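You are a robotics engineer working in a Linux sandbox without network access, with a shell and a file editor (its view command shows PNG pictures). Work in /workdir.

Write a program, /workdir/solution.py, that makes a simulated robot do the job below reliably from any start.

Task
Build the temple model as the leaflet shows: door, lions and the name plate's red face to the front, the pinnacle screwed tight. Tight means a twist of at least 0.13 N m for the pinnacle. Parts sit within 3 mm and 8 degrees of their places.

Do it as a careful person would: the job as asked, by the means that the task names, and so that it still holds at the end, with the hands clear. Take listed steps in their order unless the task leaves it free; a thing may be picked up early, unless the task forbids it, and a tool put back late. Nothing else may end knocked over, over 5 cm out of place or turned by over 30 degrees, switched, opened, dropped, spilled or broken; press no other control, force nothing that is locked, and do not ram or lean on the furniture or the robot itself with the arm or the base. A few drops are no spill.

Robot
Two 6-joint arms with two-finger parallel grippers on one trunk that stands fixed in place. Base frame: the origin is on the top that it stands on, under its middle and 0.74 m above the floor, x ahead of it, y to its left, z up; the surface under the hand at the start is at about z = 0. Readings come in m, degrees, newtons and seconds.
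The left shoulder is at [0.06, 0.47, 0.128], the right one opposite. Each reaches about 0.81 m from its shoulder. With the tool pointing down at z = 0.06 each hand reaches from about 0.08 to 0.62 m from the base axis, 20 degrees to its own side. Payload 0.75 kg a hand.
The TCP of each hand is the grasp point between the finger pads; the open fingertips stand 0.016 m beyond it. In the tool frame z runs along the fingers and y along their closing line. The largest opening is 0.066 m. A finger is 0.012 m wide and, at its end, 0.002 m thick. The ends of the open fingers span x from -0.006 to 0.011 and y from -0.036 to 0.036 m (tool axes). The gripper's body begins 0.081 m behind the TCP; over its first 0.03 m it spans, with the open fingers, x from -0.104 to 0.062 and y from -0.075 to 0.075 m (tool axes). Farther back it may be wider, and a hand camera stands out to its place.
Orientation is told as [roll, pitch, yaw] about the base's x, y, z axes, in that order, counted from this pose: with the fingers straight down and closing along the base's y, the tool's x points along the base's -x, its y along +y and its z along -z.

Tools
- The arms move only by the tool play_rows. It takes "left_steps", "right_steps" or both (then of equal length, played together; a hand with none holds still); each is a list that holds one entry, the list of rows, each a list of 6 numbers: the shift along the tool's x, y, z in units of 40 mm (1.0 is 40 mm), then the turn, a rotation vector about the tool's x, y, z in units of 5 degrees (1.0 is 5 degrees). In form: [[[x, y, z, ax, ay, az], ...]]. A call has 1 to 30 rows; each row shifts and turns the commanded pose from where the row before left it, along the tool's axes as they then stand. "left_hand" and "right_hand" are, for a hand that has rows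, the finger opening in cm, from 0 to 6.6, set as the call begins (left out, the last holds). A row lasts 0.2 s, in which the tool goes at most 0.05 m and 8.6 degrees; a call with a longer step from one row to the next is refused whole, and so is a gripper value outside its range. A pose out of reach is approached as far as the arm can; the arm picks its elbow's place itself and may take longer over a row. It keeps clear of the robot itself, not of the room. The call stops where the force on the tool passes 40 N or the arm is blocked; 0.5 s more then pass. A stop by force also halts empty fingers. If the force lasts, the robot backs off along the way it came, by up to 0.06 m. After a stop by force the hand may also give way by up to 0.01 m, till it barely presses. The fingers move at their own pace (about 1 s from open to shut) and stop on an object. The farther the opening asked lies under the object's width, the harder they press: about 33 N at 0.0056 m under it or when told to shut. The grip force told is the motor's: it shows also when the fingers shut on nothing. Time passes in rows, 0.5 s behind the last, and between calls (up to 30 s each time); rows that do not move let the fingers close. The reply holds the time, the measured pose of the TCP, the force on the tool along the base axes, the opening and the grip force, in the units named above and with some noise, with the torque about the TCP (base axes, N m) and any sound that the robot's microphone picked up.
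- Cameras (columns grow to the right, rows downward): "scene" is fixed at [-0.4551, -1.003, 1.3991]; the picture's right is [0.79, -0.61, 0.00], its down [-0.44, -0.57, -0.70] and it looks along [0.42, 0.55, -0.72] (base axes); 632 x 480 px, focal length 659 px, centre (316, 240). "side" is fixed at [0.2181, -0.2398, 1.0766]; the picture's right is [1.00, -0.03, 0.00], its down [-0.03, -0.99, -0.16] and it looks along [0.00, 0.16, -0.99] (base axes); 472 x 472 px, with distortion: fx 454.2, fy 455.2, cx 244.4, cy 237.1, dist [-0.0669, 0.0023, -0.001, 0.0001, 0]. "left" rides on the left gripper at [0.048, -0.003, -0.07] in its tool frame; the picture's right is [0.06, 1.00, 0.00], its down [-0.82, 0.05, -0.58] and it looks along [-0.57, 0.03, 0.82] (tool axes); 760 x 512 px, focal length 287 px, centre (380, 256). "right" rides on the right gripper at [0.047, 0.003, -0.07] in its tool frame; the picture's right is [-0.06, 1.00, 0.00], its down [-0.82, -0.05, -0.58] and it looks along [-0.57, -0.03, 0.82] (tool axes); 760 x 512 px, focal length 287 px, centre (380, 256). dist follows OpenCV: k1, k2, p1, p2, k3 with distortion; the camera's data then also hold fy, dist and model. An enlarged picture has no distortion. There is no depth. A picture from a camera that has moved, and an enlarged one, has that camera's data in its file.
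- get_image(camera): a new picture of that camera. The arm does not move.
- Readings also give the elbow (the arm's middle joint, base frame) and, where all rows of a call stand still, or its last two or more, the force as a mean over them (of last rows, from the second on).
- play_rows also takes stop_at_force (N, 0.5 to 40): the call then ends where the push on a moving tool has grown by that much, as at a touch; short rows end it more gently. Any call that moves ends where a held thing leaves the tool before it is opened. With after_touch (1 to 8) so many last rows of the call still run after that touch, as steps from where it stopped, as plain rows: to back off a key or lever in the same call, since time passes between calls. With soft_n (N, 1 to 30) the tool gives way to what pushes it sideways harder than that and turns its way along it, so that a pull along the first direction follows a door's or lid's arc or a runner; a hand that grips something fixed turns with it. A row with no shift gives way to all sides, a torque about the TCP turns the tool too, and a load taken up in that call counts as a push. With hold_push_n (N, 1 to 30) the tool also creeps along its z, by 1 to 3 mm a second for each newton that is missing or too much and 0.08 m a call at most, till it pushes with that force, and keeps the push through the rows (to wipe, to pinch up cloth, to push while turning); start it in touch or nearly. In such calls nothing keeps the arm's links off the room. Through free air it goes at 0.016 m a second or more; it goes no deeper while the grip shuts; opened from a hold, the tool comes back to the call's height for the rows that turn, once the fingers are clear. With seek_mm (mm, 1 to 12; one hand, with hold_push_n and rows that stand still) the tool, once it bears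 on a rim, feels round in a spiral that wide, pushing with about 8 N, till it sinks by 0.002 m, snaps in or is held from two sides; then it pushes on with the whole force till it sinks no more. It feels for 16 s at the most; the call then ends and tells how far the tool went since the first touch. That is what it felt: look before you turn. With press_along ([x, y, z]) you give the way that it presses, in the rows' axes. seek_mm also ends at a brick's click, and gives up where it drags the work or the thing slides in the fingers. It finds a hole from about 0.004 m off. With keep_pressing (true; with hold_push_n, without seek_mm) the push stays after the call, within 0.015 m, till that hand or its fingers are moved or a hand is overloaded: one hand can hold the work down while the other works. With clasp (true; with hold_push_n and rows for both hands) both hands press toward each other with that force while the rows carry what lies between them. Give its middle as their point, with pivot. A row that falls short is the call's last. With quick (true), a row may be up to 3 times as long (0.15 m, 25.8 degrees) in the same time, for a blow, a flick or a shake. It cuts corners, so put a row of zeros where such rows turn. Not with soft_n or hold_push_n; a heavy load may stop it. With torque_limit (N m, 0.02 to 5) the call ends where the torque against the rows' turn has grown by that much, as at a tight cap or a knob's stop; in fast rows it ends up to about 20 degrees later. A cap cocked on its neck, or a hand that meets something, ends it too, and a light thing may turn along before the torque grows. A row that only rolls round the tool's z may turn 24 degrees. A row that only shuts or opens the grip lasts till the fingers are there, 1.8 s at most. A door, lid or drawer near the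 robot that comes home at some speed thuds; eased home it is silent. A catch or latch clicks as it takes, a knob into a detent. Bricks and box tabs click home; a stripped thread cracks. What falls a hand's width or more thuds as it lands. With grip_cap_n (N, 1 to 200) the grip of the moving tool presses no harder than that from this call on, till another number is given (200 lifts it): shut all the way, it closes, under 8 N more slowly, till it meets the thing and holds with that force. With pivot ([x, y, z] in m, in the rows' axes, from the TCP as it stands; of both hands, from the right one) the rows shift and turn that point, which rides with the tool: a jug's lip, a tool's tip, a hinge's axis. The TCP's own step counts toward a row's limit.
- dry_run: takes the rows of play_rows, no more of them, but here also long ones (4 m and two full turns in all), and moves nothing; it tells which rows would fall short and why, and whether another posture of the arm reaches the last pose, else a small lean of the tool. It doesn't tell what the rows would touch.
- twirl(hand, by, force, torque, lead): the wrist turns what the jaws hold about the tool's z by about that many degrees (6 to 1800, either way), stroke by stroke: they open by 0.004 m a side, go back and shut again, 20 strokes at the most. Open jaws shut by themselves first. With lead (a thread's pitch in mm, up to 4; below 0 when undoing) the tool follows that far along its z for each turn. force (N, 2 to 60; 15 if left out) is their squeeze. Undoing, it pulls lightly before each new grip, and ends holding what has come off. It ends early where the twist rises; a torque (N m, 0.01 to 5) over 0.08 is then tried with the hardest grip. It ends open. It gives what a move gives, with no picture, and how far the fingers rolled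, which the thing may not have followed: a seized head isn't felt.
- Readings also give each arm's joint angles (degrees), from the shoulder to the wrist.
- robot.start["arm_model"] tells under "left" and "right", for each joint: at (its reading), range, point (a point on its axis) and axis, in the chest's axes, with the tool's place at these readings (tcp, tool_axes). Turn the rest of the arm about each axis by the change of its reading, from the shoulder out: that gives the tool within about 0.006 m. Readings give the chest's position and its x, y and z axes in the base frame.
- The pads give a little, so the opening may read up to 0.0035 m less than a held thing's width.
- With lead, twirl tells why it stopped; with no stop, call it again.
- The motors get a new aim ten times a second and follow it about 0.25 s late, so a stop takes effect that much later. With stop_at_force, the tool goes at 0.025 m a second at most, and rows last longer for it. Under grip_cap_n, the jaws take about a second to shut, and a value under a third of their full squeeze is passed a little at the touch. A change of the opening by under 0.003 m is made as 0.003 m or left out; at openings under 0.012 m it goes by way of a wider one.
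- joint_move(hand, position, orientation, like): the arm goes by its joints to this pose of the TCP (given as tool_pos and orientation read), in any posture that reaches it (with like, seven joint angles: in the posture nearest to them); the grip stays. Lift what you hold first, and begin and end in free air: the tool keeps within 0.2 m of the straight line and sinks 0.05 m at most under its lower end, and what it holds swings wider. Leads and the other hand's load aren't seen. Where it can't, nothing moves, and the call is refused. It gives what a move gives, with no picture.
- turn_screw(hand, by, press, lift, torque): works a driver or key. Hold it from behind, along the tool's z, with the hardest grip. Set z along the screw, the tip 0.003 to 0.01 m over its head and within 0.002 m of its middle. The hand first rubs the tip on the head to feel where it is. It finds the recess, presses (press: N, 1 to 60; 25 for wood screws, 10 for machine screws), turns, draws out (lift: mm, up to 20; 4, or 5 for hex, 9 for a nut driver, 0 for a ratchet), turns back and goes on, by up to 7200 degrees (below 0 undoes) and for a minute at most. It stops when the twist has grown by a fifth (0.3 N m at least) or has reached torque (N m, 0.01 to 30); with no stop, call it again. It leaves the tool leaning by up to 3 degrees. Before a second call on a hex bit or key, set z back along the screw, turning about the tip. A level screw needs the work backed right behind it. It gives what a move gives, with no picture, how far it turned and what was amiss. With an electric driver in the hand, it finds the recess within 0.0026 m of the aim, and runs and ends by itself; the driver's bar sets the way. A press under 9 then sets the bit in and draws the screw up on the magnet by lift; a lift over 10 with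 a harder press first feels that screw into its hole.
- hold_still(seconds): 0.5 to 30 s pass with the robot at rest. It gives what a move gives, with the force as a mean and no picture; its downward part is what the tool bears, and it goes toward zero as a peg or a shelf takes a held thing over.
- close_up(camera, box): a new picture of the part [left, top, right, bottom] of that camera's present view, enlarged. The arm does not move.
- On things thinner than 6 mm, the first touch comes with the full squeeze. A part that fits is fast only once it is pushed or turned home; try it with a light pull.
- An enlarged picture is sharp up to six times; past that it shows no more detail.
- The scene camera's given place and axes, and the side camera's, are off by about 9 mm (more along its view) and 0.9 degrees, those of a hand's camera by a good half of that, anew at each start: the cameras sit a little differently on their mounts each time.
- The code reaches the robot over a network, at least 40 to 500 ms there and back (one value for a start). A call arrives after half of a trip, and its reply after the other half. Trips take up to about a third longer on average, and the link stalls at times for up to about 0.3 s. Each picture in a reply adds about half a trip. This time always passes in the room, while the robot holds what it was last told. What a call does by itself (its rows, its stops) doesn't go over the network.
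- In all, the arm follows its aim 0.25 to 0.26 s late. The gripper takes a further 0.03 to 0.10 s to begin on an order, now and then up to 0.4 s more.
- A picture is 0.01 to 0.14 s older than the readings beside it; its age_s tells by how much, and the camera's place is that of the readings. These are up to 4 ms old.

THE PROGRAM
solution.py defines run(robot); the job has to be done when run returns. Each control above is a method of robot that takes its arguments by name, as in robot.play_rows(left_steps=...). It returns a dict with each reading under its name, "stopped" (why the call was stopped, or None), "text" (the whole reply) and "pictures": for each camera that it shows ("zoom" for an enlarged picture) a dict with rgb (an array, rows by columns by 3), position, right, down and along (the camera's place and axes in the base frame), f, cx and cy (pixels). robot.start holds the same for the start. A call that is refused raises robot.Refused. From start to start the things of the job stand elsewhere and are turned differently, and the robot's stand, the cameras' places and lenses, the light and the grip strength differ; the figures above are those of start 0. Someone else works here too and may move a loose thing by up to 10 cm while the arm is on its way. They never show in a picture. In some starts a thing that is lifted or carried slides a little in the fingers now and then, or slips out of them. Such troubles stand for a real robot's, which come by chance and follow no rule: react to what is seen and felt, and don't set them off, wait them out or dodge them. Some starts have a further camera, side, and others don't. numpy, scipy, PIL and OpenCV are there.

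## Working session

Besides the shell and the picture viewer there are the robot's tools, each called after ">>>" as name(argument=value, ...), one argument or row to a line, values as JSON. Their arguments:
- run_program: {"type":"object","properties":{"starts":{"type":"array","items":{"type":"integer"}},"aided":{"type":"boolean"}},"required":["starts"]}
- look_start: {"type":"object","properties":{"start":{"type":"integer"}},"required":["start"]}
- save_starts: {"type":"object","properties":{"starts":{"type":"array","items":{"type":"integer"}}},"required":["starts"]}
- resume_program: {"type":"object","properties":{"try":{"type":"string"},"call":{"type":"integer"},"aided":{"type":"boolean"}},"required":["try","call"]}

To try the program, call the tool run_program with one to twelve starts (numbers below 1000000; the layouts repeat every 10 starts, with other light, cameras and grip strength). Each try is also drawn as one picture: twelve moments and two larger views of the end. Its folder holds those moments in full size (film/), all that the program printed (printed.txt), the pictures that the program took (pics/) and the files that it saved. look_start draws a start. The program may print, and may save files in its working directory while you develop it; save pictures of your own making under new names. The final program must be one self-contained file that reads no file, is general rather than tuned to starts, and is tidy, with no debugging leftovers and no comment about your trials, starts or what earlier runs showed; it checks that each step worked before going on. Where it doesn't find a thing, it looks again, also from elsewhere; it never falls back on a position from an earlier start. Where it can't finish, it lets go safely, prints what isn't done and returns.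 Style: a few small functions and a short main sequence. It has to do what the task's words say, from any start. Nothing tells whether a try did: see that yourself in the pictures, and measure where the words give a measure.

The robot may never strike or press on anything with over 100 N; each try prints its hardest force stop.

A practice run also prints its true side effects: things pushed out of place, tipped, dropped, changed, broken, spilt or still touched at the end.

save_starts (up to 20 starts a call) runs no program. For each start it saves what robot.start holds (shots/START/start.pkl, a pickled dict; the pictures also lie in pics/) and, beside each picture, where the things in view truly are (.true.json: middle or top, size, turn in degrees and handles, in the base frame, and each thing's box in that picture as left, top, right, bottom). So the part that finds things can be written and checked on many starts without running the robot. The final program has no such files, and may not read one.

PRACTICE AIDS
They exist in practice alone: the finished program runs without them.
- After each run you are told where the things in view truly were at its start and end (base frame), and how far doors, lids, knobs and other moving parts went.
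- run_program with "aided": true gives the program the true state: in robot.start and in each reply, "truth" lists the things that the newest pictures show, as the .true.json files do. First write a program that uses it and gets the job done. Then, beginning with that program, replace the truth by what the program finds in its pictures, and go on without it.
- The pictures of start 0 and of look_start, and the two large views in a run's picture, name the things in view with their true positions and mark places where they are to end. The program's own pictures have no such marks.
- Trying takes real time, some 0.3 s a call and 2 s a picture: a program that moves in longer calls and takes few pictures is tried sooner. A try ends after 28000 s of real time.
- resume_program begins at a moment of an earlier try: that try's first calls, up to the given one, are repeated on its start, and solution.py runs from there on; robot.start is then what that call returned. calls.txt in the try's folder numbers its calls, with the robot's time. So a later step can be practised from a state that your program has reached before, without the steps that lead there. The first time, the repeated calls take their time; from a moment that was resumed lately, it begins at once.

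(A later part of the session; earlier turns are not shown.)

```bash
cd /workdir/dev && wc -l src/*.py && cat src/a_geometry.py src/b_models.py
```

```text
  183 src/a_geometry.py
  146 src/b_models.py
  166 src/c_vision.py
   79 src/d_kin.py
  187 src/e_arm.py
  119 src/f_scene.py
  148 src/g_plan.py
  130 src/h_search.py
  104 src/h_stray.py
   84 src/i_work.py
  222 src/j_survey.py
  278 src/k_build.py
  100 src/l_screw.py
   28 src/m_main.py
 1974 total
import collections
import functools
import itertools

import cv2
import numpy as np
from scipy.linalg import block_diag
from scipy.spatial import ConvexHull
from scipy.spatial.transform import Rotation

# ---------------------------------------------------------------- poses (mm, radians)

DEG = np.pi / 180
UP = np.array([0.0, 0, 1])
RANDOM = np.random.default_rng(0)
inv, norm = np.linalg.inv, np.linalg.norm


def rot(vector):
    return cv2.Rodrigues(np.asarray(vector, float))[0]


def rotvec(R):
    return Rotation.from_matrix(R).as_rotvec()


def pose(p=(0, 0, 0), R=np.eye(3)):
    T = np.eye(4)
    T[:3, :3], T[:3, 3] = R, p
    return T


def flat(x, y, z=0.0, yaw=0.0):
    return pose((x, y, z), rot(UP * yaw))


def apply(T, points):
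    return np.asarray(points, float) @ T[:3, :3].T + T[:3, 3]


def nudged(T, twist):
    """T shifted and turned about its own origin, along the room's axes."""
    return pose(T[:3, 3] + twist[:3], rot(twist[3:]) @ T[:3, :3])


def gap(A, B):
    """The twist that takes B to A."""
    return np.r_[A[:3, 3] - B[:3, 3], rotvec(A[:3, :3] @ B[:3, :3].T)]


def lifted(T, height):
    return pose(UP * height) @ T


def swung(pivot, angle):
    """A turn about the y axis through a point."""
    return pose(pivot, rot((0, angle, 0))) @ pose(-pivot)


def yaw_of(T):
    return np.arctan2(T[1, 0] - T[0, 1], T[0, 0] + T[1, 1])


def unit(v):
    return v / (norm(v, axis=-1, keepdims=True) + 1e-12)


def spread(n):
    """n numbers in [0, 1), of which those under any bound are evenly spaced."""
    return (np.arange(n) * 0.6180339887) % 1


# ---------------------------------------------------------------- shapes made of convex solids

class Solid:
    """The convex hull of some points, with a colour and a radius on its edges."""

    def __init__(self, points, colour=None, radius=0.0):
        self.hull = ConvexHull(np.asarray(points, float))
        self.colour, self.radius = colour, radius
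        self.points = self.hull.points[self.hull.vertices]
        self.planes = np.unique(self.hull.equations.round(5), axis=0)
        self.middle = self.points.mean(0)
        self.reach = norm(self.points - self.middle, axis=1).max()

    def depth(self, points):
        """How far points lie inside (below 0: outside)."""
        return -(points @ self.planes[:, :3].T + self.planes[:, 3]).max(1)

    def entry(self, eye, rays):
        """How far along each unit ray from the eye the solid begins; infinite where the ray misses it."""
        near = (rays @ (self.middle - eye)) ** 2 > ((self.middle - eye) ** 2).sum() - self.reach ** 2
        slope = rays[near] @ self.planes[:, :3].T + 1e-12
        cut = -(self.planes[:, :3] @ eye + self.planes[:, 3] + 0.02) / slope
        enter, found = np.where(slope < 0, cut, 0).max(1, initial=0), np.full(len(rays), np.inf)
        found[near] = np.where(enter < np.where(slope > 0, cut, np.inf).min(1, initial=np.inf), enter, np.inf)
        return found

    def edge_samples(self):
        """Rows of: point, direction, the two face normals, length, radius."""
        hull, rows = self.hull, []
        for face, corner in itertools.product(range(len(hull.simplices)), range(3)):
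            other = hull.neighbors[face, corner]
            n1, n2 = hull.equations[face, :3], hull.equations[other, :3]
            a, b = hull.points[np.delete(hull.simplices[face], corner)]
            length = norm(b - a)
            if other > face and n1 @ n2 < 0.9999 and length > 0.3:
                n = int(length / 0.6) + 1
                along = a + np.outer((np.arange(n) + 0.5) / n, b - a)
                rest = np.r_[(b - a) / length, n1, n2, length / n, self.radius]
                rows.append(np.c_[along, np.tile(rest, (n, 1))])
        return np.vstack(rows)

    def face_samples(self, pitch):
        """Rows of: point, normal, area, colour."""
        corners = self.hull.points[self.hull.simplices]
        area = norm(np.cross(corners[:, 1] - corners[:, 0], corners[:, 2] - corners[:, 0]), axis=1) / 2
        n = int(area.sum() / pitch ** 2) + 1
        face = np.searchsorted(np.cumsum(area), (np.arange(n) + 0.5) / n * area.sum())
        u, v = np.sqrt((np.arange(n) * 0.7548776662) % 1), (np.arange(n) * 0.5698402910) % 1
        points = np.einsum('nk,nkd->nd', np.c_[1 - u, u * v, u * (1 - v)], corners[face])
        colour = -1 if self.colour is None else self.colour
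        return np.c_[points, self.hull.equations[face, :3], np.full(n, area.sum() / n), np.full(n, colour)]


def box(x, y, z, colour=None, radius=0.0):
    """x, y, z are (from, to); a single number is a width about the axis."""
    x, y = [(-s / 2, s / 2) if np.isscalar(s) else s for s in (x, y)]
    return Solid(list(itertools.product(x, y, z)), colour, radius)


def lathe(profile, colour=None, sides=32, at=(0, 0), phase=0.0):
    """A convex profile of (radius, height) turned about an upright axis."""
    turn = (np.arange(sides) + phase) * 2 * np.pi / sides
    return Solid([(at[0] + r * np.cos(a), at[1] + r * np.sin(a), z) for r, z in profile for a in turn], colour)


def ball(middle, radii, colour):
    ring = [(np.cos(a), np.sin(a)) for a in np.linspace(-82, 82, 10) * DEG]
    return Solid(lathe(ring, sides=18).points * radii + middle, colour)


def turned(solid, yaw):
    return Solid(apply(flat(0, 0, 0, yaw), solid.points), solid.colour, solid.radius)


class Shape:
    """Solids, with points sampled on their edges and faces."""

    def __init__(self, solids):
        self.solids = solids
        self.points = np.vstack([s.points for s in solids])
        low, high = self.points.min(0), self.points.max(0)
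        self.middle, self.size = (low + high) / 2, high - low
        self.reach = norm(self.points - self.middle, axis=1).max()

    def edges(self):
        rows = np.vstack([s.edge_samples() for s in self.solids])
        at, n1, n2 = rows[:, :3], 0.02 * rows[:, 6:9], 0.02 * rows[:, 9:12]
        abuts = np.maximum(self.depth(at + n1 - n2), self.depth(at + n2 - n1)) > 0.015
        seam = abuts & (self.depth(at + n1 + n2) < 0)
        return rows[(self.depth(at) < 0.02) & ~seam]

    def faces(self):
        rows = np.vstack([s.face_samples(self.reach / 30) for s in self.solids])
        return rows[(self.depth(rows[:, :3] + 0.02 * rows[:, 3:6]) < 0) & (rows[:, 7] >= 0)]

    def cloud(self):
        """Points all over the surface, for telling how near the hand comes."""
        pitch = max(3.0, self.reach / 20)
        edges = self.edges[(self.edges[:, 6:9] * self.edges[:, 9:12]).sum(1) < 0.8]
        faces = np.vstack([s.face_samples(pitch) for s in self.solids])[:, :3]
        return np.vstack([edges[spread(len(edges)) < edges[:, 12] / pitch * 1.5, :3], faces[self.depth(faces) < 0.01]])

    def depth(self, points):
        return np.max([s.depth(points) for s in self.solids], axis=0)

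    def hides(self, eye, points):
        rays = unit(points - eye)
        return np.min([solid.entry(eye, rays) for solid in self.solids], axis=0) < norm(points - eye, axis=1)


# ---------------------------------------------------------------- the kit (x points to the temple's back)

GOLD, RED, PALE, DARK, WOOD, COPPER = range(6)
SKIN = 0.06
PLATE_TOP, TERRACE_TOP, TOWER_X, POCKET_DEPTH, SLOT_DEPTH, THREAD = 17.2, 53.0, 36.7, 6.0, 8.2, 4.4


class Kind:
    """A sort of part.

    It looks the same in so many turns (0: round). Each grip is a place for the pads, the angles of their closing line,
    and the part's width there. A part goes in by so much from the first touch; the next one comes to rest on its top."""

    def __init__(self, name, solids, turns=1, grips=(), goes_in=0.0, top=None):
        self.name, self.shape, self.turns = name, Shape(solids), turns
        self.grips, self.goes_in, self.top = grips, goes_in, top

    def period(self, T):
        """After how many degrees about the upright the part looks the same again, posed like this."""
        return 360 // (self.turns or 360) if abs(T[2, 2]) > 0.99 else 360

    def hull(self):
        return Solid(self.shape.points)

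    def rests(self):
        """The ways in which it can rest on the table, upright first."""
        faces, hull, rests = self.shape.faces, self.hull, [np.eye(4)]
        middle = np.average(faces[:, :3], 0, faces[:, 6])
        heights = -hull.planes[:, :3] @ middle - hull.planes[:, 3]
        for normal, height in sorted(zip(hull.planes[:, :3], heights), key=lambda face: face[1]):
            alike = [flat(0, 0, 0, 2 * np.pi * k / (self.turns or 36))[:3, :3] @ normal for k in range(self.turns or 36)]
            fresh = all((alike @ -T[2, :3]).max() < np.cos(12 * DEG) for T in rests)
            if fresh and height < 1.4 * middle[2] and hull.depth((middle + normal * height)[None])[0] > -0.03:
                normal = normal if self.turns else np.array([norm(normal[:2]), 0, normal[2]])
                R = Rotation.align_vectors([-UP], [normal])[0].as_matrix()
                rests.append(pose(UP * height - R @ middle, R))
        return rests


def mark(x, y, z, colour=None):
    """The mouth of a hole, or a painted patch, on a level face."""
    return box(x, y, (z - 1, z + SKIN), colour)


def make_base():
    solids = [box(233, 216, (0, PLATE_TOP), DARK), box((25.7, 47.7), 22, (TERRACE_TOP, 64.2), WOOD, 0.8)]
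    for half, low, high in ((67.45, PLATE_TOP, 29.1), (54.8, 29.1, 41)):
        solids += [box((TOWER_X - half, -5.7), y, (low, high), RED) for y in ((-half, -13.75), (13.75, half))]
        solids.append(box((-5.7, TOWER_X + half), 2 * half, (low, high), RED))
    solids.append(box((-5.7, 79.1), 84.7, (41, TERRACE_TOP), RED))
    solids += [mark((-76.2, -52.8), (y - 11.7, y + 11.7), PLATE_TOP) for y in (-83, -39, 39, 83)]
    solids += [mark((-102.65, -98.35), 81.6, PLATE_TOP), mark((-54.7, -30.75), 27.5, PLATE_TOP)]
    return Kind('base', solids)


def make_stair():
    side = [(-23.5, 0), (23.5, 0), (23.5, 49.3), (14.3, 49.3), (-23.5, 17.2)]
    solids = [Solid([(x, s * y, z) for x, z in side for y in (9.7, 13)], PALE, 0.5) for s in (-1, 1)]
    tops = np.r_[0, 11.3 + 6.2 * np.arange(6)]
    solids += [box((-23.5 + 7.85 * k, 23.5), 19.4, tops[k:k + 2], PALE) for k in range(6)]
    return Kind('stair', solids, 1, [((10, 0, 39), (0, 180), 26), ((0, 0, 10), (90, 270), 47)], 41 - PLATE_TOP + POCKET_DEPTH)


def make_lion():
    solids = [box(22, 22, (0, 16.7), GOLD, 0.7), ball((3.9, 0, 22.7), (6.8, 7.8, 5.4), GOLD),
              ball((-1.3, 0, 31), (6.3, 6.8, 10), GOLD), ball((-0.7, 0, 41.8), (6.3, 8.7, 8.6), COPPER),
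              ball((-6.1, 0, 42.9), (3.8, 5.5, 4.7), GOLD), ball((9, 0, 32.4), (1.8, 2, 7.5), COPPER)]
    solids += [lathe([(2.1, 16.7), (2.1, 30.5)], GOLD, 8, (-6.1, y)) for y in (-4.6, 4.6)]
    return Kind('lion', solids, 1, [((0, 0, 13.5), SQUARE, 22)], POCKET_DEPTH)


def make_stupa():
    solids = [box(22, 22, (0, 16), PALE, 0.7), lathe([(8.4, 16), (10.5, 22.4), (9.5, 25.6), (7.9, 28.9)], PALE, 24),
              lathe([(3, 28.9), (5.1, 34.8), (2.8, 37.7)], GOLD, 16), lathe([(3.8, 38.8), (2.4, 43), (0.5, 49.5)], GOLD, 16)]
    return Kind('stupa', solids, 4, [((0, 0, 13.5), SQUARE, 22)], POCKET_DEPTH)


def make_plate():
    solids = [box(2.8, 80, (0, 30), GOLD, 0.3), box((-1.4 - SKIN, 0), 75.2, (12, 27.8), RED)]
    return Kind('name plate', solids, 1, [((0, y, 21), (90, 270), 2.8) for y in (0, -30, 30)], SLOT_DEPTH)


def make_storey(name, width, height, tenon, tenon_top, extra=(), turns=4):
    solids = [box(width, width, (0, height), RED, 0.5), box(tenon, tenon, (height, tenon_top), WOOD, 0.8), *extra]
    grips = [((0, 0, height + 8), SQUARE, tenon)]
    return Kind(name, solids, turns, grips, 11.3, height)


def make_roof(name, width, collar, hole, height, goes_in):
    slope = [(sx * a / 2, sy * a / 2, z) for a, z in ((width, 3.2), (collar, height - 9.6)) for sx in (-1, 1) for sy in (-1, 1)]
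    solids = [box(width, width, (0, 3.2), RED), Solid(slope, GOLD), box(collar, collar, (height - 9.6, height), DARK),
              mark(hole, hole, height, DARK)]
    return Kind(name, solids, 4, [((0, 0, height - 2.5), SQUARE, collar)], goes_in, height)


SQUARE, ROUND = (0, 90, 180, 270), range(0, 360, 30)
BASE, STAIR, LION, STUPA, PLATE = make_base(), make_stair(), make_lion(), make_stupa(), make_plate()
GROUND = make_storey('ground storey', 54.2, 41.7, 17.9, 81.9, [box((-27.1 - SKIN, 0), 17, (0.5, 22), GOLD)], 1)
MIDDLE = make_storey('middle storey', 42.2, 21.8, 13.8, 59)
TOP = make_storey('top storey', 32.1, 21.8, 10.8, 45.2, [lathe([(2.95, 45.2), (2.95, 62.7), (1.8, 63.9)], PALE, 24)])
LARGE_ROOF = make_roof('large roof', 125.1, 46.1, 18.3, 28.8, 40.2)
MIDDLE_ROOF = make_roof('middle roof', 99.1, 35.7, 14.3, 25.6, 37.2)
SMALL_ROOF = make_roof('small roof', 76.1, 24, 11.5, 24.9, 23.4)
RING = Kind('lotus ring', [lathe([(12.55, 0), (12.55, 6.8), (3.8, 8)], COPPER), lathe([(3.65, 7), (3.65, 8 + SKIN)], None, 24)],
            0, [((0, 0, 6.5), ROUND, 25)], 17.2, 8 + THREAD)
PINNACLE = Kind('pinnacle', [lathe([(11.5, 0), (11.5, 12.3), (3.7, 18)], GOLD), lathe([(3.7, 18), (8.4, 22.2), (3.9, 27.2)], GOLD),
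                             lathe([(3.9, 27.2), (5.4, 31), (0.9, 40)], GOLD)], 0, [((0, 0, 7), ROUND, 23)], 9.5 - THREAD, 40)
BLOCK = Kind('slotted block', [box(x, 60, (0, 14), WOOD, 0.8) for x in ((-18, -2), (2, 18))], 2)
LEAFLET = Kind('leaflet', [Solid([(x, y, z) for x, z in ((-96.5, 0), (96.5, 0), (52, 265)) for y in (-210, 210)], PALE)])
TOWER = [GROUND, LARGE_ROOF, MIDDLE, MIDDLE_ROOF, TOP, SMALL_ROOF, RING, PINNACLE]
SUNK = PLATE_TOP - POCKET_DEPTH
FRONT_ROW = [(STAIR, flat(-30.2, 0, SUNK)), (LION, flat(-64.5, 39, SUNK)), (LION, flat(-64.5, -39, SUNK)),
             (STUPA, flat(-64.5, 83, SUNK)), (STUPA, flat(-64.5, -83, SUNK)), (PLATE, flat(-100.5, 0, PLATE_TOP - SLOT_DEPTH))]
STEPS = FRONT_ROW + [(kind, flat(TOWER_X, 0, TERRACE_TOP + sum(below.top for below in TOWER[:k]))) for k, kind in enumerate(TOWER)]

# Where the front differs from the other sides: points on it, their colour, and the number of sides.
FRONTS = {GROUND: ([(-27.5, y, z) for y in (-4, 4) for z in (4, 7, 10, 29, 32)], GOLD, 4),
          PLATE: ([(-1.8, y, z) for y in (-28, -10, 10, 28) for z in (14.5, 25)], RED, 2)}


# ---------------------------------------------------------------- the gripper (in the tool's frame)

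PADS = np.array([3.0, 0, 11])
GRIPPER_BODY = [box((-25, 25), 150, (-112, -80)), box((-60, 45), 90, (-235, -95)), box((-104, -55), 46, (-140, -93)),
                box((25, 70), 36, (-105, -62))]


def finger_solids(width, sections):
    """Both fingers, from sections of (z, x from, x to, inner y, outer y)."""
    return [Solid([(x, side * (width / 2 + y), z) for z, x0, x1, y0, y1 in pair for x in (x0, x1) for y in (y0, y1)])
            for side in (-1, 1) for pair in zip(sections, sections[1:])]


@functools.lru_cache(None)
def fingers(width):
    return Shape(finger_solids(width, [(16, -3, 9.5, 0, 2), (-14, -13.5, 14, 3, 20), (-41, -28, 28, 4, 28), (-80, -28, 25, 4, 36)]))


def fingertips(width):
    shape = Shape(finger_solids(width, [(16, -1.4, 8.6, 0, 1.6), (-14, -12.6, 13.1, 3.25, 19.5)]))
    shape.edges = shape.edges[shape.edges[:, 2] > -6]
    return shape
```

```bash
cd /workdir/dev && cat src/c_vision.py
```

```text
# ---------------------------------------------------------------- fitting shapes to pictures

def camera_pose(data):
    u, _, v = np.linalg.svd(np.c_[data['right'], data['down'], data['along']])
    return pose(np.array(data['position']) * 1000, u @ v)


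def carried(frame, lever):
    """Takes a twist in a frame's axes to one in the room's axes, at a point this far from the frame's origin."""
    return np.block([[frame, np.cross(frame.T, lever).T], [0 * frame, frame]])


def doubt(shifts, turns, frame=np.eye(3), lever=(0, 0, 0)):
    """The covariance of a pose that may shift (mm) and turn (degrees) in a frame."""
    A = carried(frame, lever)
    return A @ np.diag(np.r_[np.ones(3) * shifts, np.ones(3) * turns * DEG] ** 2) @ A.T


class Body:
    """A shape at a pose in the room."""

    def __init__(self, shape, T, kind=None):
        self.shape, self.T, self.kind, self.placed = shape, T, kind, False

    @property
    def middle(self):
        return apply(self.T, self.shape.middle)

    @property
    def points(self):
        return apply(self.T, self.shape.points)

    @property
    def upright(self):
        return self.T[2, 2] > 0.9


class View:
    """A hand camera's picture, with the arm's angles and the shapes that rode before the lens."""

    def __init__(self, data, arm, q):
        self.rgb = np.asarray(data['rgb'], np.uint8)
        self.f, self.centre = data['f'], np.array([data['cx'], data['cy']]) - 0.5
        self.size = np.array(self.rgb.shape[1::-1])
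        self.arm, self.q, self.riders = arm, q, arm.riders()
        self.refresh()

    def refresh(self):
        """Takes up the arm's latest calibration."""
        self.T, tool = self.arm.camera(self.q), self.arm.tool(self.q)
        self.blind = [Body(shape, tool @ T) for shape, T in self.riders]

    def local(self, points):
        return (points - self.T[:3, 3]) @ self.T[:3, :3]

    def project(self, points):
        local = self.local(points)
        return local[..., :2] / np.maximum(local[..., 2:], 1) * self.f + self.centre

    def scale(self, point):
        """Pixels for each millimetre there."""
        local = self.local(point)
        return self.f / np.sqrt(norm(local) * max(local[2], 20))

    def sees(self, points, screens):
        pixels = self.project(points)
        seen = ((pixels > 3) & (pixels < self.size - 4)).all(-1) & (self.local(points)[:, 2] > 10)
        seen[seen] = ~hidden(self.T[:3, 3], points[seen], screens)
        return seen


def hidden(eye, points, screens):
    found = np.zeros(len(points), bool)
    ray = unit(points - eye)
    for body in screens:
        near = ~found & (norm(np.cross(ray, body.middle - eye), axis=1) < body.shape.reach)
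        if near.any():
            back = inv(body.T)
            found[near] = body.shape.hides(apply(back, eye), apply(back, points[near]))
    return found


def visible_edges(shape, eye, pitch):
    """Points and directions on the edges that show from the eye, in the shape's frame."""
    rows = shape.edges
    sight = unit(eye - rows[:, :3])
    face1, face2 = (sight * rows[:, 6:9]).sum(1), (sight * rows[:, 9:12]).sum(1)
    crease = ((rows[:, 6:9] * rows[:, 9:12]).sum(1) < 0.8) & (np.minimum(face1, face2) > 0.08)
    rim = face1 * face2 < 0
    length = rows[:, 12] * np.sqrt(1.001 - (sight * rows[:, 3:6]).sum(1) ** 2)
    keep = (crease | rim) & (spread(len(rows)) < length / pitch)
    keep[keep] = ~shape.hides(eye, rows[keep, :3])
    rows, sight, rim = rows[keep], sight[keep], rim[keep]
    both = rows[:, 6:9] + rows[:, 9:12]
    outward = np.cross(sight, rows[:, 3:6])
    outward = unit(np.where(rim[:, None], outward * np.sign((outward * both).sum(1))[:, None], both))
    return rows[:, :3] + rows[:, 13:14] * (outward - both), rows[:, 3:6]


def outline(view, body, screens, spacing):
    """The body's visible edges: places in the room, pixels, and normals in the picture."""
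    eye = apply(inv(body.T), view.T[:3, 3])
    points, along = visible_edges(body.shape, eye, spacing / view.scale(body.middle))
    points, along = apply(body.T, points), along @ body.T[:3, :3].T
    seen = view.sees(points, [b for b in [*view.blind, *screens] if b is not body])
    pixels = view.project(points[seen])
    return points[seen], pixels, unit(view.project(points[seen] + 0.1 * along[seen]) - pixels)[:, ::-1] * (1, -1)


def edge_offsets(view, pixels, normals, reach):
    """How far along each normal the picture's edge lies (pixels), and how clear it is (0 to 1)."""
    step = max(0.7, reach / 10)
    count = int(reach / step) + 2
    offsets = np.arange(-count, count + 1) * step
    line = pixels[:, None] + normals[:, None] * offsets[:, None]
    aside = normals[:, None, ::-1] * (1, -1)
    profile = np.mean([cv2.remap(view.rgb, (line + k * aside).astype(np.float32), None, cv2.INTER_LINEAR,
                                 borderMode=cv2.BORDER_REPLICATE) for k in (-3, -1.5, 0, 1.5, 3)], axis=0, dtype=np.float32)
    slope = norm(profile[:, 2:] - profile[:, :-2], axis=2) / (profile[:, 1:-1].mean(2) + 60)
    before, here, after = slope[:, :-2], slope[:, 1:-1], slope[:, 2:]
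    peak = (here >= before) & (here > after)
    clear = here ** 2 / (here ** 2 + 0.09 ** 2)
    merit = peak * clear * here ** 0.3 * np.exp(-(offsets[2:-2] / reach) ** 2 * 1.5)
    best = np.arange(len(pixels)), merit.argmax(1)
    fine = (after - before)[best] / (4 * here - 2 * before - 2 * after + 1e-9)[best]
    return offsets[2:-2][best[1]] + np.clip(fine, -0.5, 0.5) * step, (peak * clear)[best]


def edge_terms(view, body, screens, reach_mm):
    """Normal equations for the body's twist from one view, and for each edge point whether it was found."""
    scale = view.scale(body.middle)
    points, pixels, normals = outline(view, body, screens, np.clip(body.shape.reach * scale / 40, 3, 7))
    if len(points) < 5:
        return np.zeros((6, 6)), np.zeros(6), np.zeros(0)
    reach = max(2.0, reach_mm * scale)
    offsets, clear = edge_offsets(view, pixels, normals, reach)
    local = view.local(points)
    pull = np.c_[normals, -(normals * local[:, :2]).sum(1) / local[:, 2]] * (view.f / local[:, 2:]) @ view.T[:3, :3].T
    J = np.c_[pull, np.cross(points - body.T[:3, 3], pull)]
    weight = clear / (1 + (offsets / (0.3 * reach)) ** 2) ** 2 / np.hypot(0.8, 0.2 * scale) ** 2 * min(1, 45 / len(points))
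    return J.T @ (J * weight[:, None]), J.T @ (offsets * weight), clear * (np.abs(offsets) < max(1.0, 0.3 * scale))


def fit(views, body, screens, covariance, reach=2.5):
    """Moves the body till its edges lie on the pictures' edges; returns the share of them that were found."""
    first, prior = body.T, inv(covariance)
    for distance in np.geomspace(reach, 0.55, 5 + int(1.5 * reach)):
        H, g, found = zip(*[edge_terms(view, body, screens, distance) for view in views])
        H, g, found = sum(H), sum(g), np.concatenate(found)
        body.T = nudged(body.T, 1.25 * np.linalg.solve(H + prior, g + prior @ gap(first, body.T)))
    return found.sum() / (len(found) + 8)


def refit(view, body, screens, covariance, tries, good=0.62):
    """Fits, and again from poses round the best so far, till one matches well."""
    best = fit([view], body, screens, covariance)
    for twist in RANDOM.multivariate_normal(np.zeros(6), covariance / 2, tries):
        if best > good:
            break
        trial = Body(body.shape, nudged(body.T, twist))
        match = fit([view], trial, screens, covariance, 4)
        if match > best + 0.03:
            best, body.T = match, trial.T
    return best
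```

```bash
cd /workdir/dev && cat src/d_kin.py src/e_arm.py src/f_scene.py
```

```text
# ---------------------------------------------------------------- kinematics

DOWN = np.diag([-1.0, 1, -1])
MOVING = [0, 1, 3, 4, 5, 6]


class Chain:
    """One arm's geometry; the left arm's angles are mirrored so that both share the formulas."""

    def __init__(self, start, hand):
        model = start['arm_model'][hand]
        points = np.array(model['point'])[MOVING] * 1000
        self.sign = np.where([1, 0, 0, 1, 0, 1], np.sign(model['axis'][0][2]), 1.0)
        self.limits = np.sort(np.array(model['range'])[MOVING] * self.sign[:, None] * DEG)
        self.shoulder = np.array(start['chest position']) * 1000 + points[1]
        upper = points[2] - points[1]
        self.upper, self.fore = norm(upper), norm(points[4] - points[2])
        self.tool = norm(np.array(model['tcp']) * 1000 - points[4])
        self.bend = np.arctan2(upper @ np.cross(model['axis'][1], UP), upper[2]) - model['at'][1] * DEG

    def frames(self, q):
        """Points on the six axes, the axes, and the tool's pose."""
        R, p, points, axes = np.eye(3), self.shoulder, [], []
        upper = self.upper * np.array([np.sin(self.bend), 0, np.cos(self.bend)])
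        links = (0 * UP, upper, 0 * UP, self.fore * UP, 0 * UP, self.tool * UP)
        for angle, axis, link in zip(q, np.eye(3)[[2, 1, 1, 2, 1, 2]], links):
            points.append(p)
            axes.append(R @ axis)
            R = R @ rot(axis * angle)
            p = p + R @ link
        return np.array(points), np.array(axes), pose(p, R)

    def forward(self, q):
        return self.frames(q)[2]

    def jacobian(self, q, point=(0, 0, 0)):
        points, axes, T = self.frames(q)
        return np.c_[np.cross(axes, apply(T, point) - points), axes].T

    def refine(self, q, T):
        """Angles near q that give the pose more exactly."""
        weight = np.array([1, 1, 1, 100, 100, 100])
        J = self.jacobian(q) * weight[:, None]
        return q + np.linalg.solve(J.T @ J + 10 * np.eye(6), J.T @ (gap(T, self.forward(q)) * weight))

    def inverse(self, T):
        """Angles with the elbow up, for one pose or an array of them; out of reach the arm is straight."""
        x, y, z = np.moveaxis(T[..., :3, 3] - self.tool * T[..., :3, 2] - self.shoulder, -1, 0)
        span = np.clip(np.sqrt(x * x + y * y + z * z), 50, self.upper + self.fore - 0.001)
        lean, waist = np.arctan2(np.hypot(x, y), z), np.arctan2(y, x)
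        upper = lean - np.arccos((span ** 2 + self.upper ** 2 - self.fore ** 2) / (2 * span * self.upper))
        fore = lean + np.arccos((span ** 2 + self.fore ** 2 - self.upper ** 2) / (2 * span * self.fore))
        cw, sw, cf, sf = np.cos(waist), np.sin(waist), np.cos(fore), np.sin(fore)
        axes = np.array([[cw * cf, sw * cf, -sf], [-sw, cw, 0 * cw], [cw * sf, sw * sf, cf]])
        R = np.einsum('ij...,...jk->ik...', axes, T[..., :3, :3])
        return np.stack([waist, upper - self.bend, fore - upper + self.bend, np.arctan2(R[1, 2], R[0, 2]),
                         np.arccos(np.clip(R[2, 2], -1, 1)), np.arctan2(R[2, 1], -R[2, 0])], -1)

    def levers(self, q):
        """Gravity's lever on each joint (m)."""
        _, shoulder, elbow, roll, pitch, _ = np.moveaxis(q, -1, 0)
        sf, cf, zero = np.sin(shoulder + elbow), np.cos(shoulder + elbow), 0 * roll
        return np.stack([zero, self.upper * np.sin(shoulder + self.bend) + self.fore * sf, self.fore * sf,
                         -self.tool * sf * np.sin(pitch) * np.sin(roll),
                         self.tool * (cf * np.sin(pitch) + sf * np.cos(pitch) * np.cos(roll)), zero], -1) / 1000

    def strain(self, q):
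        """How awkward a posture is: 0 is easy, infinite is too near a limit or a singular pose."""
        elbow, roll, pitch = (q[..., 2] - self.bend) / DEG, np.abs(q[..., 3]) / DEG, q[..., 4] / DEG
        slack = np.minimum(q - self.limits[:, 0], self.limits[:, 1] - q).min(-1) / DEG
        cost = np.maximum(0, 34 - elbow) / 10 + np.maximum(0, 30 - pitch) / 15 + np.maximum(0, 15 - slack) / 10
        return np.where((elbow > 13) & (elbow < 140) & (pitch > 14) & (roll < 100) & (slack > 5), cost, np.inf)


def read_pose(reply, hand):
    R = Rotation.from_euler('xyz', reply[hand + '_orientation'], degrees=True).as_matrix() @ DOWN
    return pose(np.array(reply[hand + '_tool_pos']) * 1000, R)


# ---------------------------------------------------------------- one arm

SAG = np.array([0, -2.4, -1.4, -2.4, -1.3, 0]) * DEG
FRICTION = np.array([0.11, 0.08, 0.3, 0.14, 0.15, 0.16]) * DEG
LOAD_FRICTION = np.array([0, 1.42, 0, 0, 0, 0]) * DEG
SCATTER = 0.12 * DEG
SUBSETS = np.array(list(itertools.product((0, 1), repeat=6))[1:], float)
OPEN = 66


class Trouble(Exception):
    """A step did not work."""


class Arm:
    """Angles q are those that the motors read; poses are true ones, by way of the calibration.

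    The calibration holds 6 joint offsets, 6 joints' flex, the camera's twist on its mount and the stand's twist."""

    SPREAD = np.r_[np.array([1, 1, 1, 3, 3, 3, 0.01, 1.2, 1.2, 1, 1, 0.01]) * DEG, 5, 5, 6, np.full(3, 0.5 * DEG),
                   1.5, 1.5, 1.5, np.full(3, 0.25 * DEG)]

    def __init__(self, robot, hand):
        self.robot, self.hand, self.chain = robot, hand, Chain(robot.start, hand)
        self.mount = inv(read_pose(robot.start, hand)) @ camera_pose(robot.start['pictures'][hand])
        self.lens = {key: robot.start['pictures'][hand][key] for key in ('f', 'cx', 'cy')}
        self.errors, self.lead, self.load = np.zeros(24), np.zeros((2, 6)), None
        self.table = np.zeros(2)
        self.read(robot.start)
        self.aim, self.synced = self.q, False

    def read(self, reply):
        rough = np.array(reply[self.hand + '_joint angles'])[MOVING] * DEG * self.chain.sign
        self.q = self.chain.refine(rough, read_pose(reply, self.hand))
        self.width = reply[self.hand + '_width'] * 1000
        self.reply = reply

    # -------- calibrated kinematics

    @property
    def stand(self):
        return nudged(pose(self.chain.shoulder), self.errors[18:]) @ pose(-self.chain.shoulder)

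    def true_angles(self, q):
        return q + self.errors[:6] + self.errors[6:12] * self.chain.levers(q)

    def tool(self, q=None):
        return self.stand @ self.chain.forward(self.true_angles(self.q if q is None else q))

    @property
    def eye(self):
        """The camera's pose in the tool's frame."""
        return nudged(self.mount, self.errors[12:18])

    def camera(self, q):
        return self.tool(q) @ self.eye

    def solve(self, T):
        q = self.chain.inverse(inv(self.stand) @ T)
        return 2 * q - self.true_angles(q)

    def sensitivity(self, q, point):
        """The twist, about a point, that each calibration value gives to the camera."""
        points, axes, T = self.chain.frames(self.true_angles(q))
        joints = np.c_[np.cross(axes, point - points), axes].T
        mount = carried(T[:3, :3], point - apply(T, self.eye[:3, 3]))
        return np.c_[joints, joints * self.chain.levers(q), mount, carried(np.eye(3), point - self.chain.shoulder)]

    @property
    def twist(self):
        """The torque (N m) against the wrist's clockwise turn."""
        return -np.dot(self.reply[self.hand + '_torque'], self.chain.forward(self.q)[:3, 2])

    def riders(self):
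        held = [(self.load.shape, self.load.T)] if self.load else []
        return [(fingers(round(self.width)), np.eye(4))] + held

    # -------- pictures

    def picture(self, box):
        data = self.robot.close_up(camera=self.hand, box=box)['pictures']['zoom']
        return View(data, self, self.chain.refine(self.q, camera_pose(data) @ inv(self.mount)))

    def snap(self, points, margin):
        """A picture, enlarged on these points of the room."""
        local = apply(inv(self.camera(self.q)), points)
        centre, depth = np.array([self.lens['cx'], self.lens['cy']]), np.maximum(local[:, 2:], 20)
        pixels, pad = local[:, :2] / depth * self.lens['f'] + centre, margin / depth * self.lens['f']
        low, high = np.clip((pixels - pad).min(0), 0, 2 * centre), np.clip((pixels + pad).max(0), 0, 2 * centre)
        half = centre * max(1 / 6, *((high - low) / 2 / centre))
        middle = np.clip((low + high) / 2, half, 2 * centre - half)
        return self.picture([int(round(v)) for v in (*(middle - half), *(middle + half))])

    # -------- motion

    def command(self, q, way):
        """The motors' aim that brings the joints to q when they move this way (-1 to 1)."""
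        levers = self.chain.levers(q)
        down, up = self.lead + np.outer((-1, 1), FRICTION + LOAD_FRICTION * np.abs(levers))
        return q + SAG * levers + (up + down) / 2 + way * (up - down) / 2

    def sync(self):
        """Sets the commanded pose anew, in free air."""
        self.aim = self.command(self.q, 0)
        T = self.chain.forward(self.aim)
        angles = Rotation.from_matrix(T[:3, :3] @ DOWN).as_euler('xyz', degrees=True)
        like = np.insert(self.aim * self.chain.sign / DEG, 2, 0)
        self.read(self.robot.joint_move(hand=self.hand, position=(T[:3, 3] / 1000).tolist(),
                                        orientation=angles.tolist(), like=like.tolist()))
        self.synced = True

    def play(self, aims, **options):
        """Sends the motors through these aims, a row each; False if the robot stopped on the way."""
        rows = []
        for aim in aims:
            step = inv(self.chain.forward(self.aim)) @ self.chain.forward(aim)
            parts = int(max(norm(step[:3, 3]) / 46, norm(rotvec(step[:3, :3])) / DEG / 8.2)) + 1
            poses = [self.chain.forward(q) for q in np.linspace(self.aim, aim, parts + 1)]
            steps = [inv(a) @ b for a, b in zip(poses, poses[1:])]
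            rows += [np.r_[s[:3, 3] / 40, rotvec(s[:3, :3]) / DEG / 5].round(6).tolist() for s in steps]
            self.aim = aim
        for first in range(0, len(rows), 30):
            self.read(self.robot.play_rows(**{self.hand + '_steps': [rows[first:first + 30]]}, **options))
            if self.reply['stopped']:
                self.aim, self.synced = self.q, False
                return False
            self.synced &= 'out of reach' not in self.reply['text']
        return True

    def follow(self, path, speed=32.0, free=True, **options):
        """Goes through joint angles at up to so many mm a row. A free arm comes to rest at the end and learns its friction."""
        path = np.vstack([self.q] + [np.linspace(a, b, 7)[1:] for a, b in zip([self.q, *path], path)])
        poses = [self.chain.forward(q) for q in path]
        steps = np.array([gap(a, b) for a, b in zip(poses, poses[1:])])
        length = np.r_[0, np.cumsum(np.maximum(norm(steps[:, :3], axis=1) / speed, norm(steps[:, 3:], axis=1) / DEG / 7) + 1e-6)]
        count = int(length[-1] + min(1.5, 2 * length[-1])) + 1
        pace = np.minimum(1, (np.minimum(np.arange(count), np.arange(count)[::-1]) + 0.7) / 2.2)
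        marks = np.r_[0, np.cumsum(pace)] / pace.sum() * length[-1]
        goals = np.array([np.interp(marks, length, column) for column in path.T]).T
        ways = np.clip(np.diff(goals, axis=0) / (0.04 * DEG), -1, 1)
        aims = [self.command(q, way) for q, way in zip(goals[1:], ways)]
        if not self.play(aims + aims[-1:] + [self.command(path[-1], 0)] * free, **options):
            return False
        if free:
            self.learn(path[-1], ways[-1])
        return True

    def learn(self, goal, way):
        self.lead += 0.3 * np.clip(goal - self.q, -0.5 * DEG, 0.5 * DEG) * np.array([way <= -1, way >= 1])

    def line(self, T, start=None):
        """Joint angles along the straight way to a pose."""
        start = self.tool() if start is None else start
        twist = gap(T, start)
        shares = np.linspace(0, 1, int(norm(twist[:3]) / 12 + norm(twist[3:]) / DEG / 6) + 2)[1:]
        return self.solve(np.array([nudged(start, twist * share) for share in shares]))

    def settle(self, T, point, weight):
        """Nudges as few joints as will do till a point of the tool is where the pose has it, the weighted error under 1."""
        lead, errors = self.lead.copy(), [0] * 3
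        for _ in range(10):
            error = weight @ gap(T @ pose(point), self.tool() @ pose(point))
            errors.append(norm(error))
            if errors[-1] < 1:
                return True
            if min(errors[-4:]) > 3:
                break
            J = weight @ self.chain.jacobian(self.true_angles(self.q), point) * SUBSETS[:, None]
            steps = np.linalg.solve(J.transpose(0, 2, 1) @ J + np.eye(6) / (3 * DEG) ** 2, J.transpose(0, 2, 1) @ error[:, None])
            left = ((error - (J @ steps)[..., 0]) ** 2).sum(1) + (J ** 2).sum((1, 2)) * SCATTER ** 2 * 0.6
            step = steps[left.argmin(), :, 0]
            goal, way = self.q + step, np.sign(step.round(6))
            pulse = self.command(goal, np.where(way == 0, (0, -0.4, 0, 0, 0, 0), way))
            if not self.play([pulse, pulse, self.command(goal, 0)]):
                break
            self.learn(goal, way)
        self.lead = lead
        return False

    def relax(self):
        """Takes the push off what the hand bears on."""
        self.play([self.command(self.q, 0.5 * np.sign(self.aim - self.command(self.q, 0)))])

    def grip(self, width, rows=1, **options):
        self.play([self.aim] * rows, **{self.hand + '_hand': round(min(width, OPEN) / 10, 2)}, **options)


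# ---------------------------------------------------------------- what stands where

ON_TABLE = doubt((4, 4, 0.05), (0.05, 0.05, 10))
WALL = 740


def spheres(a, b, radius):
    points = np.linspace(a, b, int(norm(np.subtract(b, a)) / radius * 2) + 2)
    return np.c_[points, np.full(len(points), radius)]


def from_segment(cloud, a, b):
    along = np.clip((cloud[:, :3] - a) @ (b - a) / norm(b - a) ** 2, 0, 1)
    return norm(cloud[:, :3] - a - np.outer(along, b - a), axis=1) - cloud[:, 3]


class Sighting:
    """A body's pose as one picture has it, in the camera's frame, and how well."""

    def __init__(self, view, body, screens, landmark):
        H, g, _ = edge_terms(view, body, screens, 0.55)
        covariance = inv(H + inv(doubt(10, 10)))
        T, ray = nudged(body.T, covariance @ g), body.middle - view.T[:3, 3]
        blur = 0.12 / min(body.shape.reach, 60)
        covariance += doubt(0.15, 0.06 + blur / DEG, lever=T[:3, 3] - body.middle)
        covariance[:3, :3] += np.outer(ray, ray) * blur ** 2
        self.weight = np.linalg.cholesky(inv(covariance)).T
        self.arm, self.q, self.T, self.landmark = view.arm, view.q, inv(view.T) @ T, landmark

    def terms(self):
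        """The weighted miss, and how it changes with the landmark's twist and with the arm's calibration."""
        frame = self.arm.camera(self.q) if self.landmark else self.arm.eye
        seen = frame @ self.T
        if self.landmark:
            return self.weight @ gap(seen, self.landmark.T), self.weight, -self.weight @ self.arm.sensitivity(self.q, seen[:3, 3])
        R = self.arm.tool(self.q)[:3, :3]
        weight, J = self.weight @ carried(R, (0, 0, 0)), np.zeros((6, 24))
        J[:, 12:18] = carried(np.eye(3), -frame[:3, 3])
        return weight @ gap(seen, np.eye(4)), None, -weight @ J


class Scene:
    """The things on the table, and the sightings from which they and the arms' calibrations are reckoned."""

    def __init__(self, arms):
        self.arms, self.things, self.sightings, self.lost, self.base = arms, [], [], [], None

    def add(self, kind, T, covariance=ON_TABLE):
        body = Body(kind.shape, T, kind)
        body.expected, body.prior = T, inv(covariance)
        self.things.append(body)
        return body

    def move(self, body, T, covariance=ON_TABLE):
        """A thing that has been moved begins anew as a landmark."""
        self.things.remove(body)
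        return self.add(body.kind, T, covariance)

    def around(self, body):
        return [other for other in self.things if other is not body]

    def adjust(self, rounds=2):
        """Least squares over the calibrations and the landmarks, with little weight on stray sightings."""
        marks = list(dict.fromkeys(s.landmark for s in self.sightings if s.landmark))
        span = {arm: np.arange(24) + 24 * k for k, arm in enumerate(self.arms)}
        span.update({mark: np.arange(6) + 48 + 6 * k for k, mark in enumerate(marks)})
        for _ in range(rounds):
            H = block_diag(*[np.diag(Arm.SPREAD ** -2)] * 2, *[mark.prior for mark in marks])
            g = H @ np.concatenate([-arm.errors for arm in self.arms] + [gap(mark.expected, mark.T) for mark in marks])
            for sighting in self.sightings:
                miss, by_mark, by_arm = sighting.terms()
                at, J = span[sighting.arm], by_arm
                if sighting.landmark:
                    at, J = np.r_[at, span[sighting.landmark]], np.c_[J, by_mark]
                sighting.miss = norm(miss)
                trust = 1 / np.sqrt(1 + miss @ miss / 16)
                H[np.ix_(at, at)] += trust * J.T @ J
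                g[at] += trust * J.T @ miss
            step = np.linalg.solve(H, g)
            for arm in self.arms:
                arm.errors = arm.errors + step[span[arm]]
            for mark in marks:
                mark.T = nudged(mark.T, step[span[mark]])

    def other(self, arm):
        return self.arms[arm is self.arms[0]]

    def obstacles(self, arm, without=(), alone=False):
        """Spheres (x, y, z, radius) on all that this arm has to keep clear of; alone, the other arm is taken to be away."""
        fixed = [spheres((0, 0, 20), (0, 0, 40), 52), spheres((0, 0, 60), (-150, 0, 560), 40)]
        for foot in (a.chain.shoulder * (1, 1, 0) for a in self.arms):
            fixed += [spheres(foot, foot + 130 * UP, 72), spheres(foot, foot - (130, 0, 0), 75)]
            fixed += [spheres(foot + 70 * way, foot + 99 * way, 12) for way in (rot(UP * k * DEG)[0] for k in range(0, 360, 10))]
        if not alone:
            points, _, T = self.other(arm).chain.frames(self.other(arm).q)
            fixed += [spheres(points[1], points[2], 60), spheres(points[2], points[4], 60),
                      spheres(points[4], apply(T, (0, 0, -90)), 112)]
        clouds = [apply(b.T, b.shape.cloud) for b in self.things if b not in without]
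        return np.vstack(fixed + [np.c_[cloud, np.zeros(len(cloud))] for cloud in clouds])


def clearance(arm, q, width, cloud, load=None, enough=40, floor=True):
    """How far the arm stays from the table, the wall and the obstacles. Only the fingers and the load may come close."""
    points, _, T = arm.chain.frames(arm.true_angles(q))
    T = arm.stand @ T
    high = cloud[cloud[:, 2] + cloud[:, 3] > min(points[2, 2], points[4, 2]) - 55 - enough]
    least = min(enough, from_segment(high, points[2], points[4]).min(initial=np.inf) - 55)
    local = (cloud[:, :3] - T[:3, 3]) @ T[:3, :3]
    solids = [(s, 0) for s in fingers(round(width)).solids] + [(s, 6) for s in GRIPPER_BODY] + [(load, 0)] * bool(load)
    close = norm(local - (0, 0, -80), axis=1) - cloud[:, 3] < 200 + enough
    local, radii = local[close], cloud[close, 3]
    for solid, berth in solids:
        corners = apply(T, solid.points)
        near = norm(local - solid.middle, axis=1) - radii < solid.reach + enough
        gaps = -solid.depth(local[near]) - radii[near]
        least = min(least, min(corners[:, 2].min() if floor else np.inf, WALL - corners[:, 0].max(), gaps.min(initial=np.inf)) - berth)
    return least
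```

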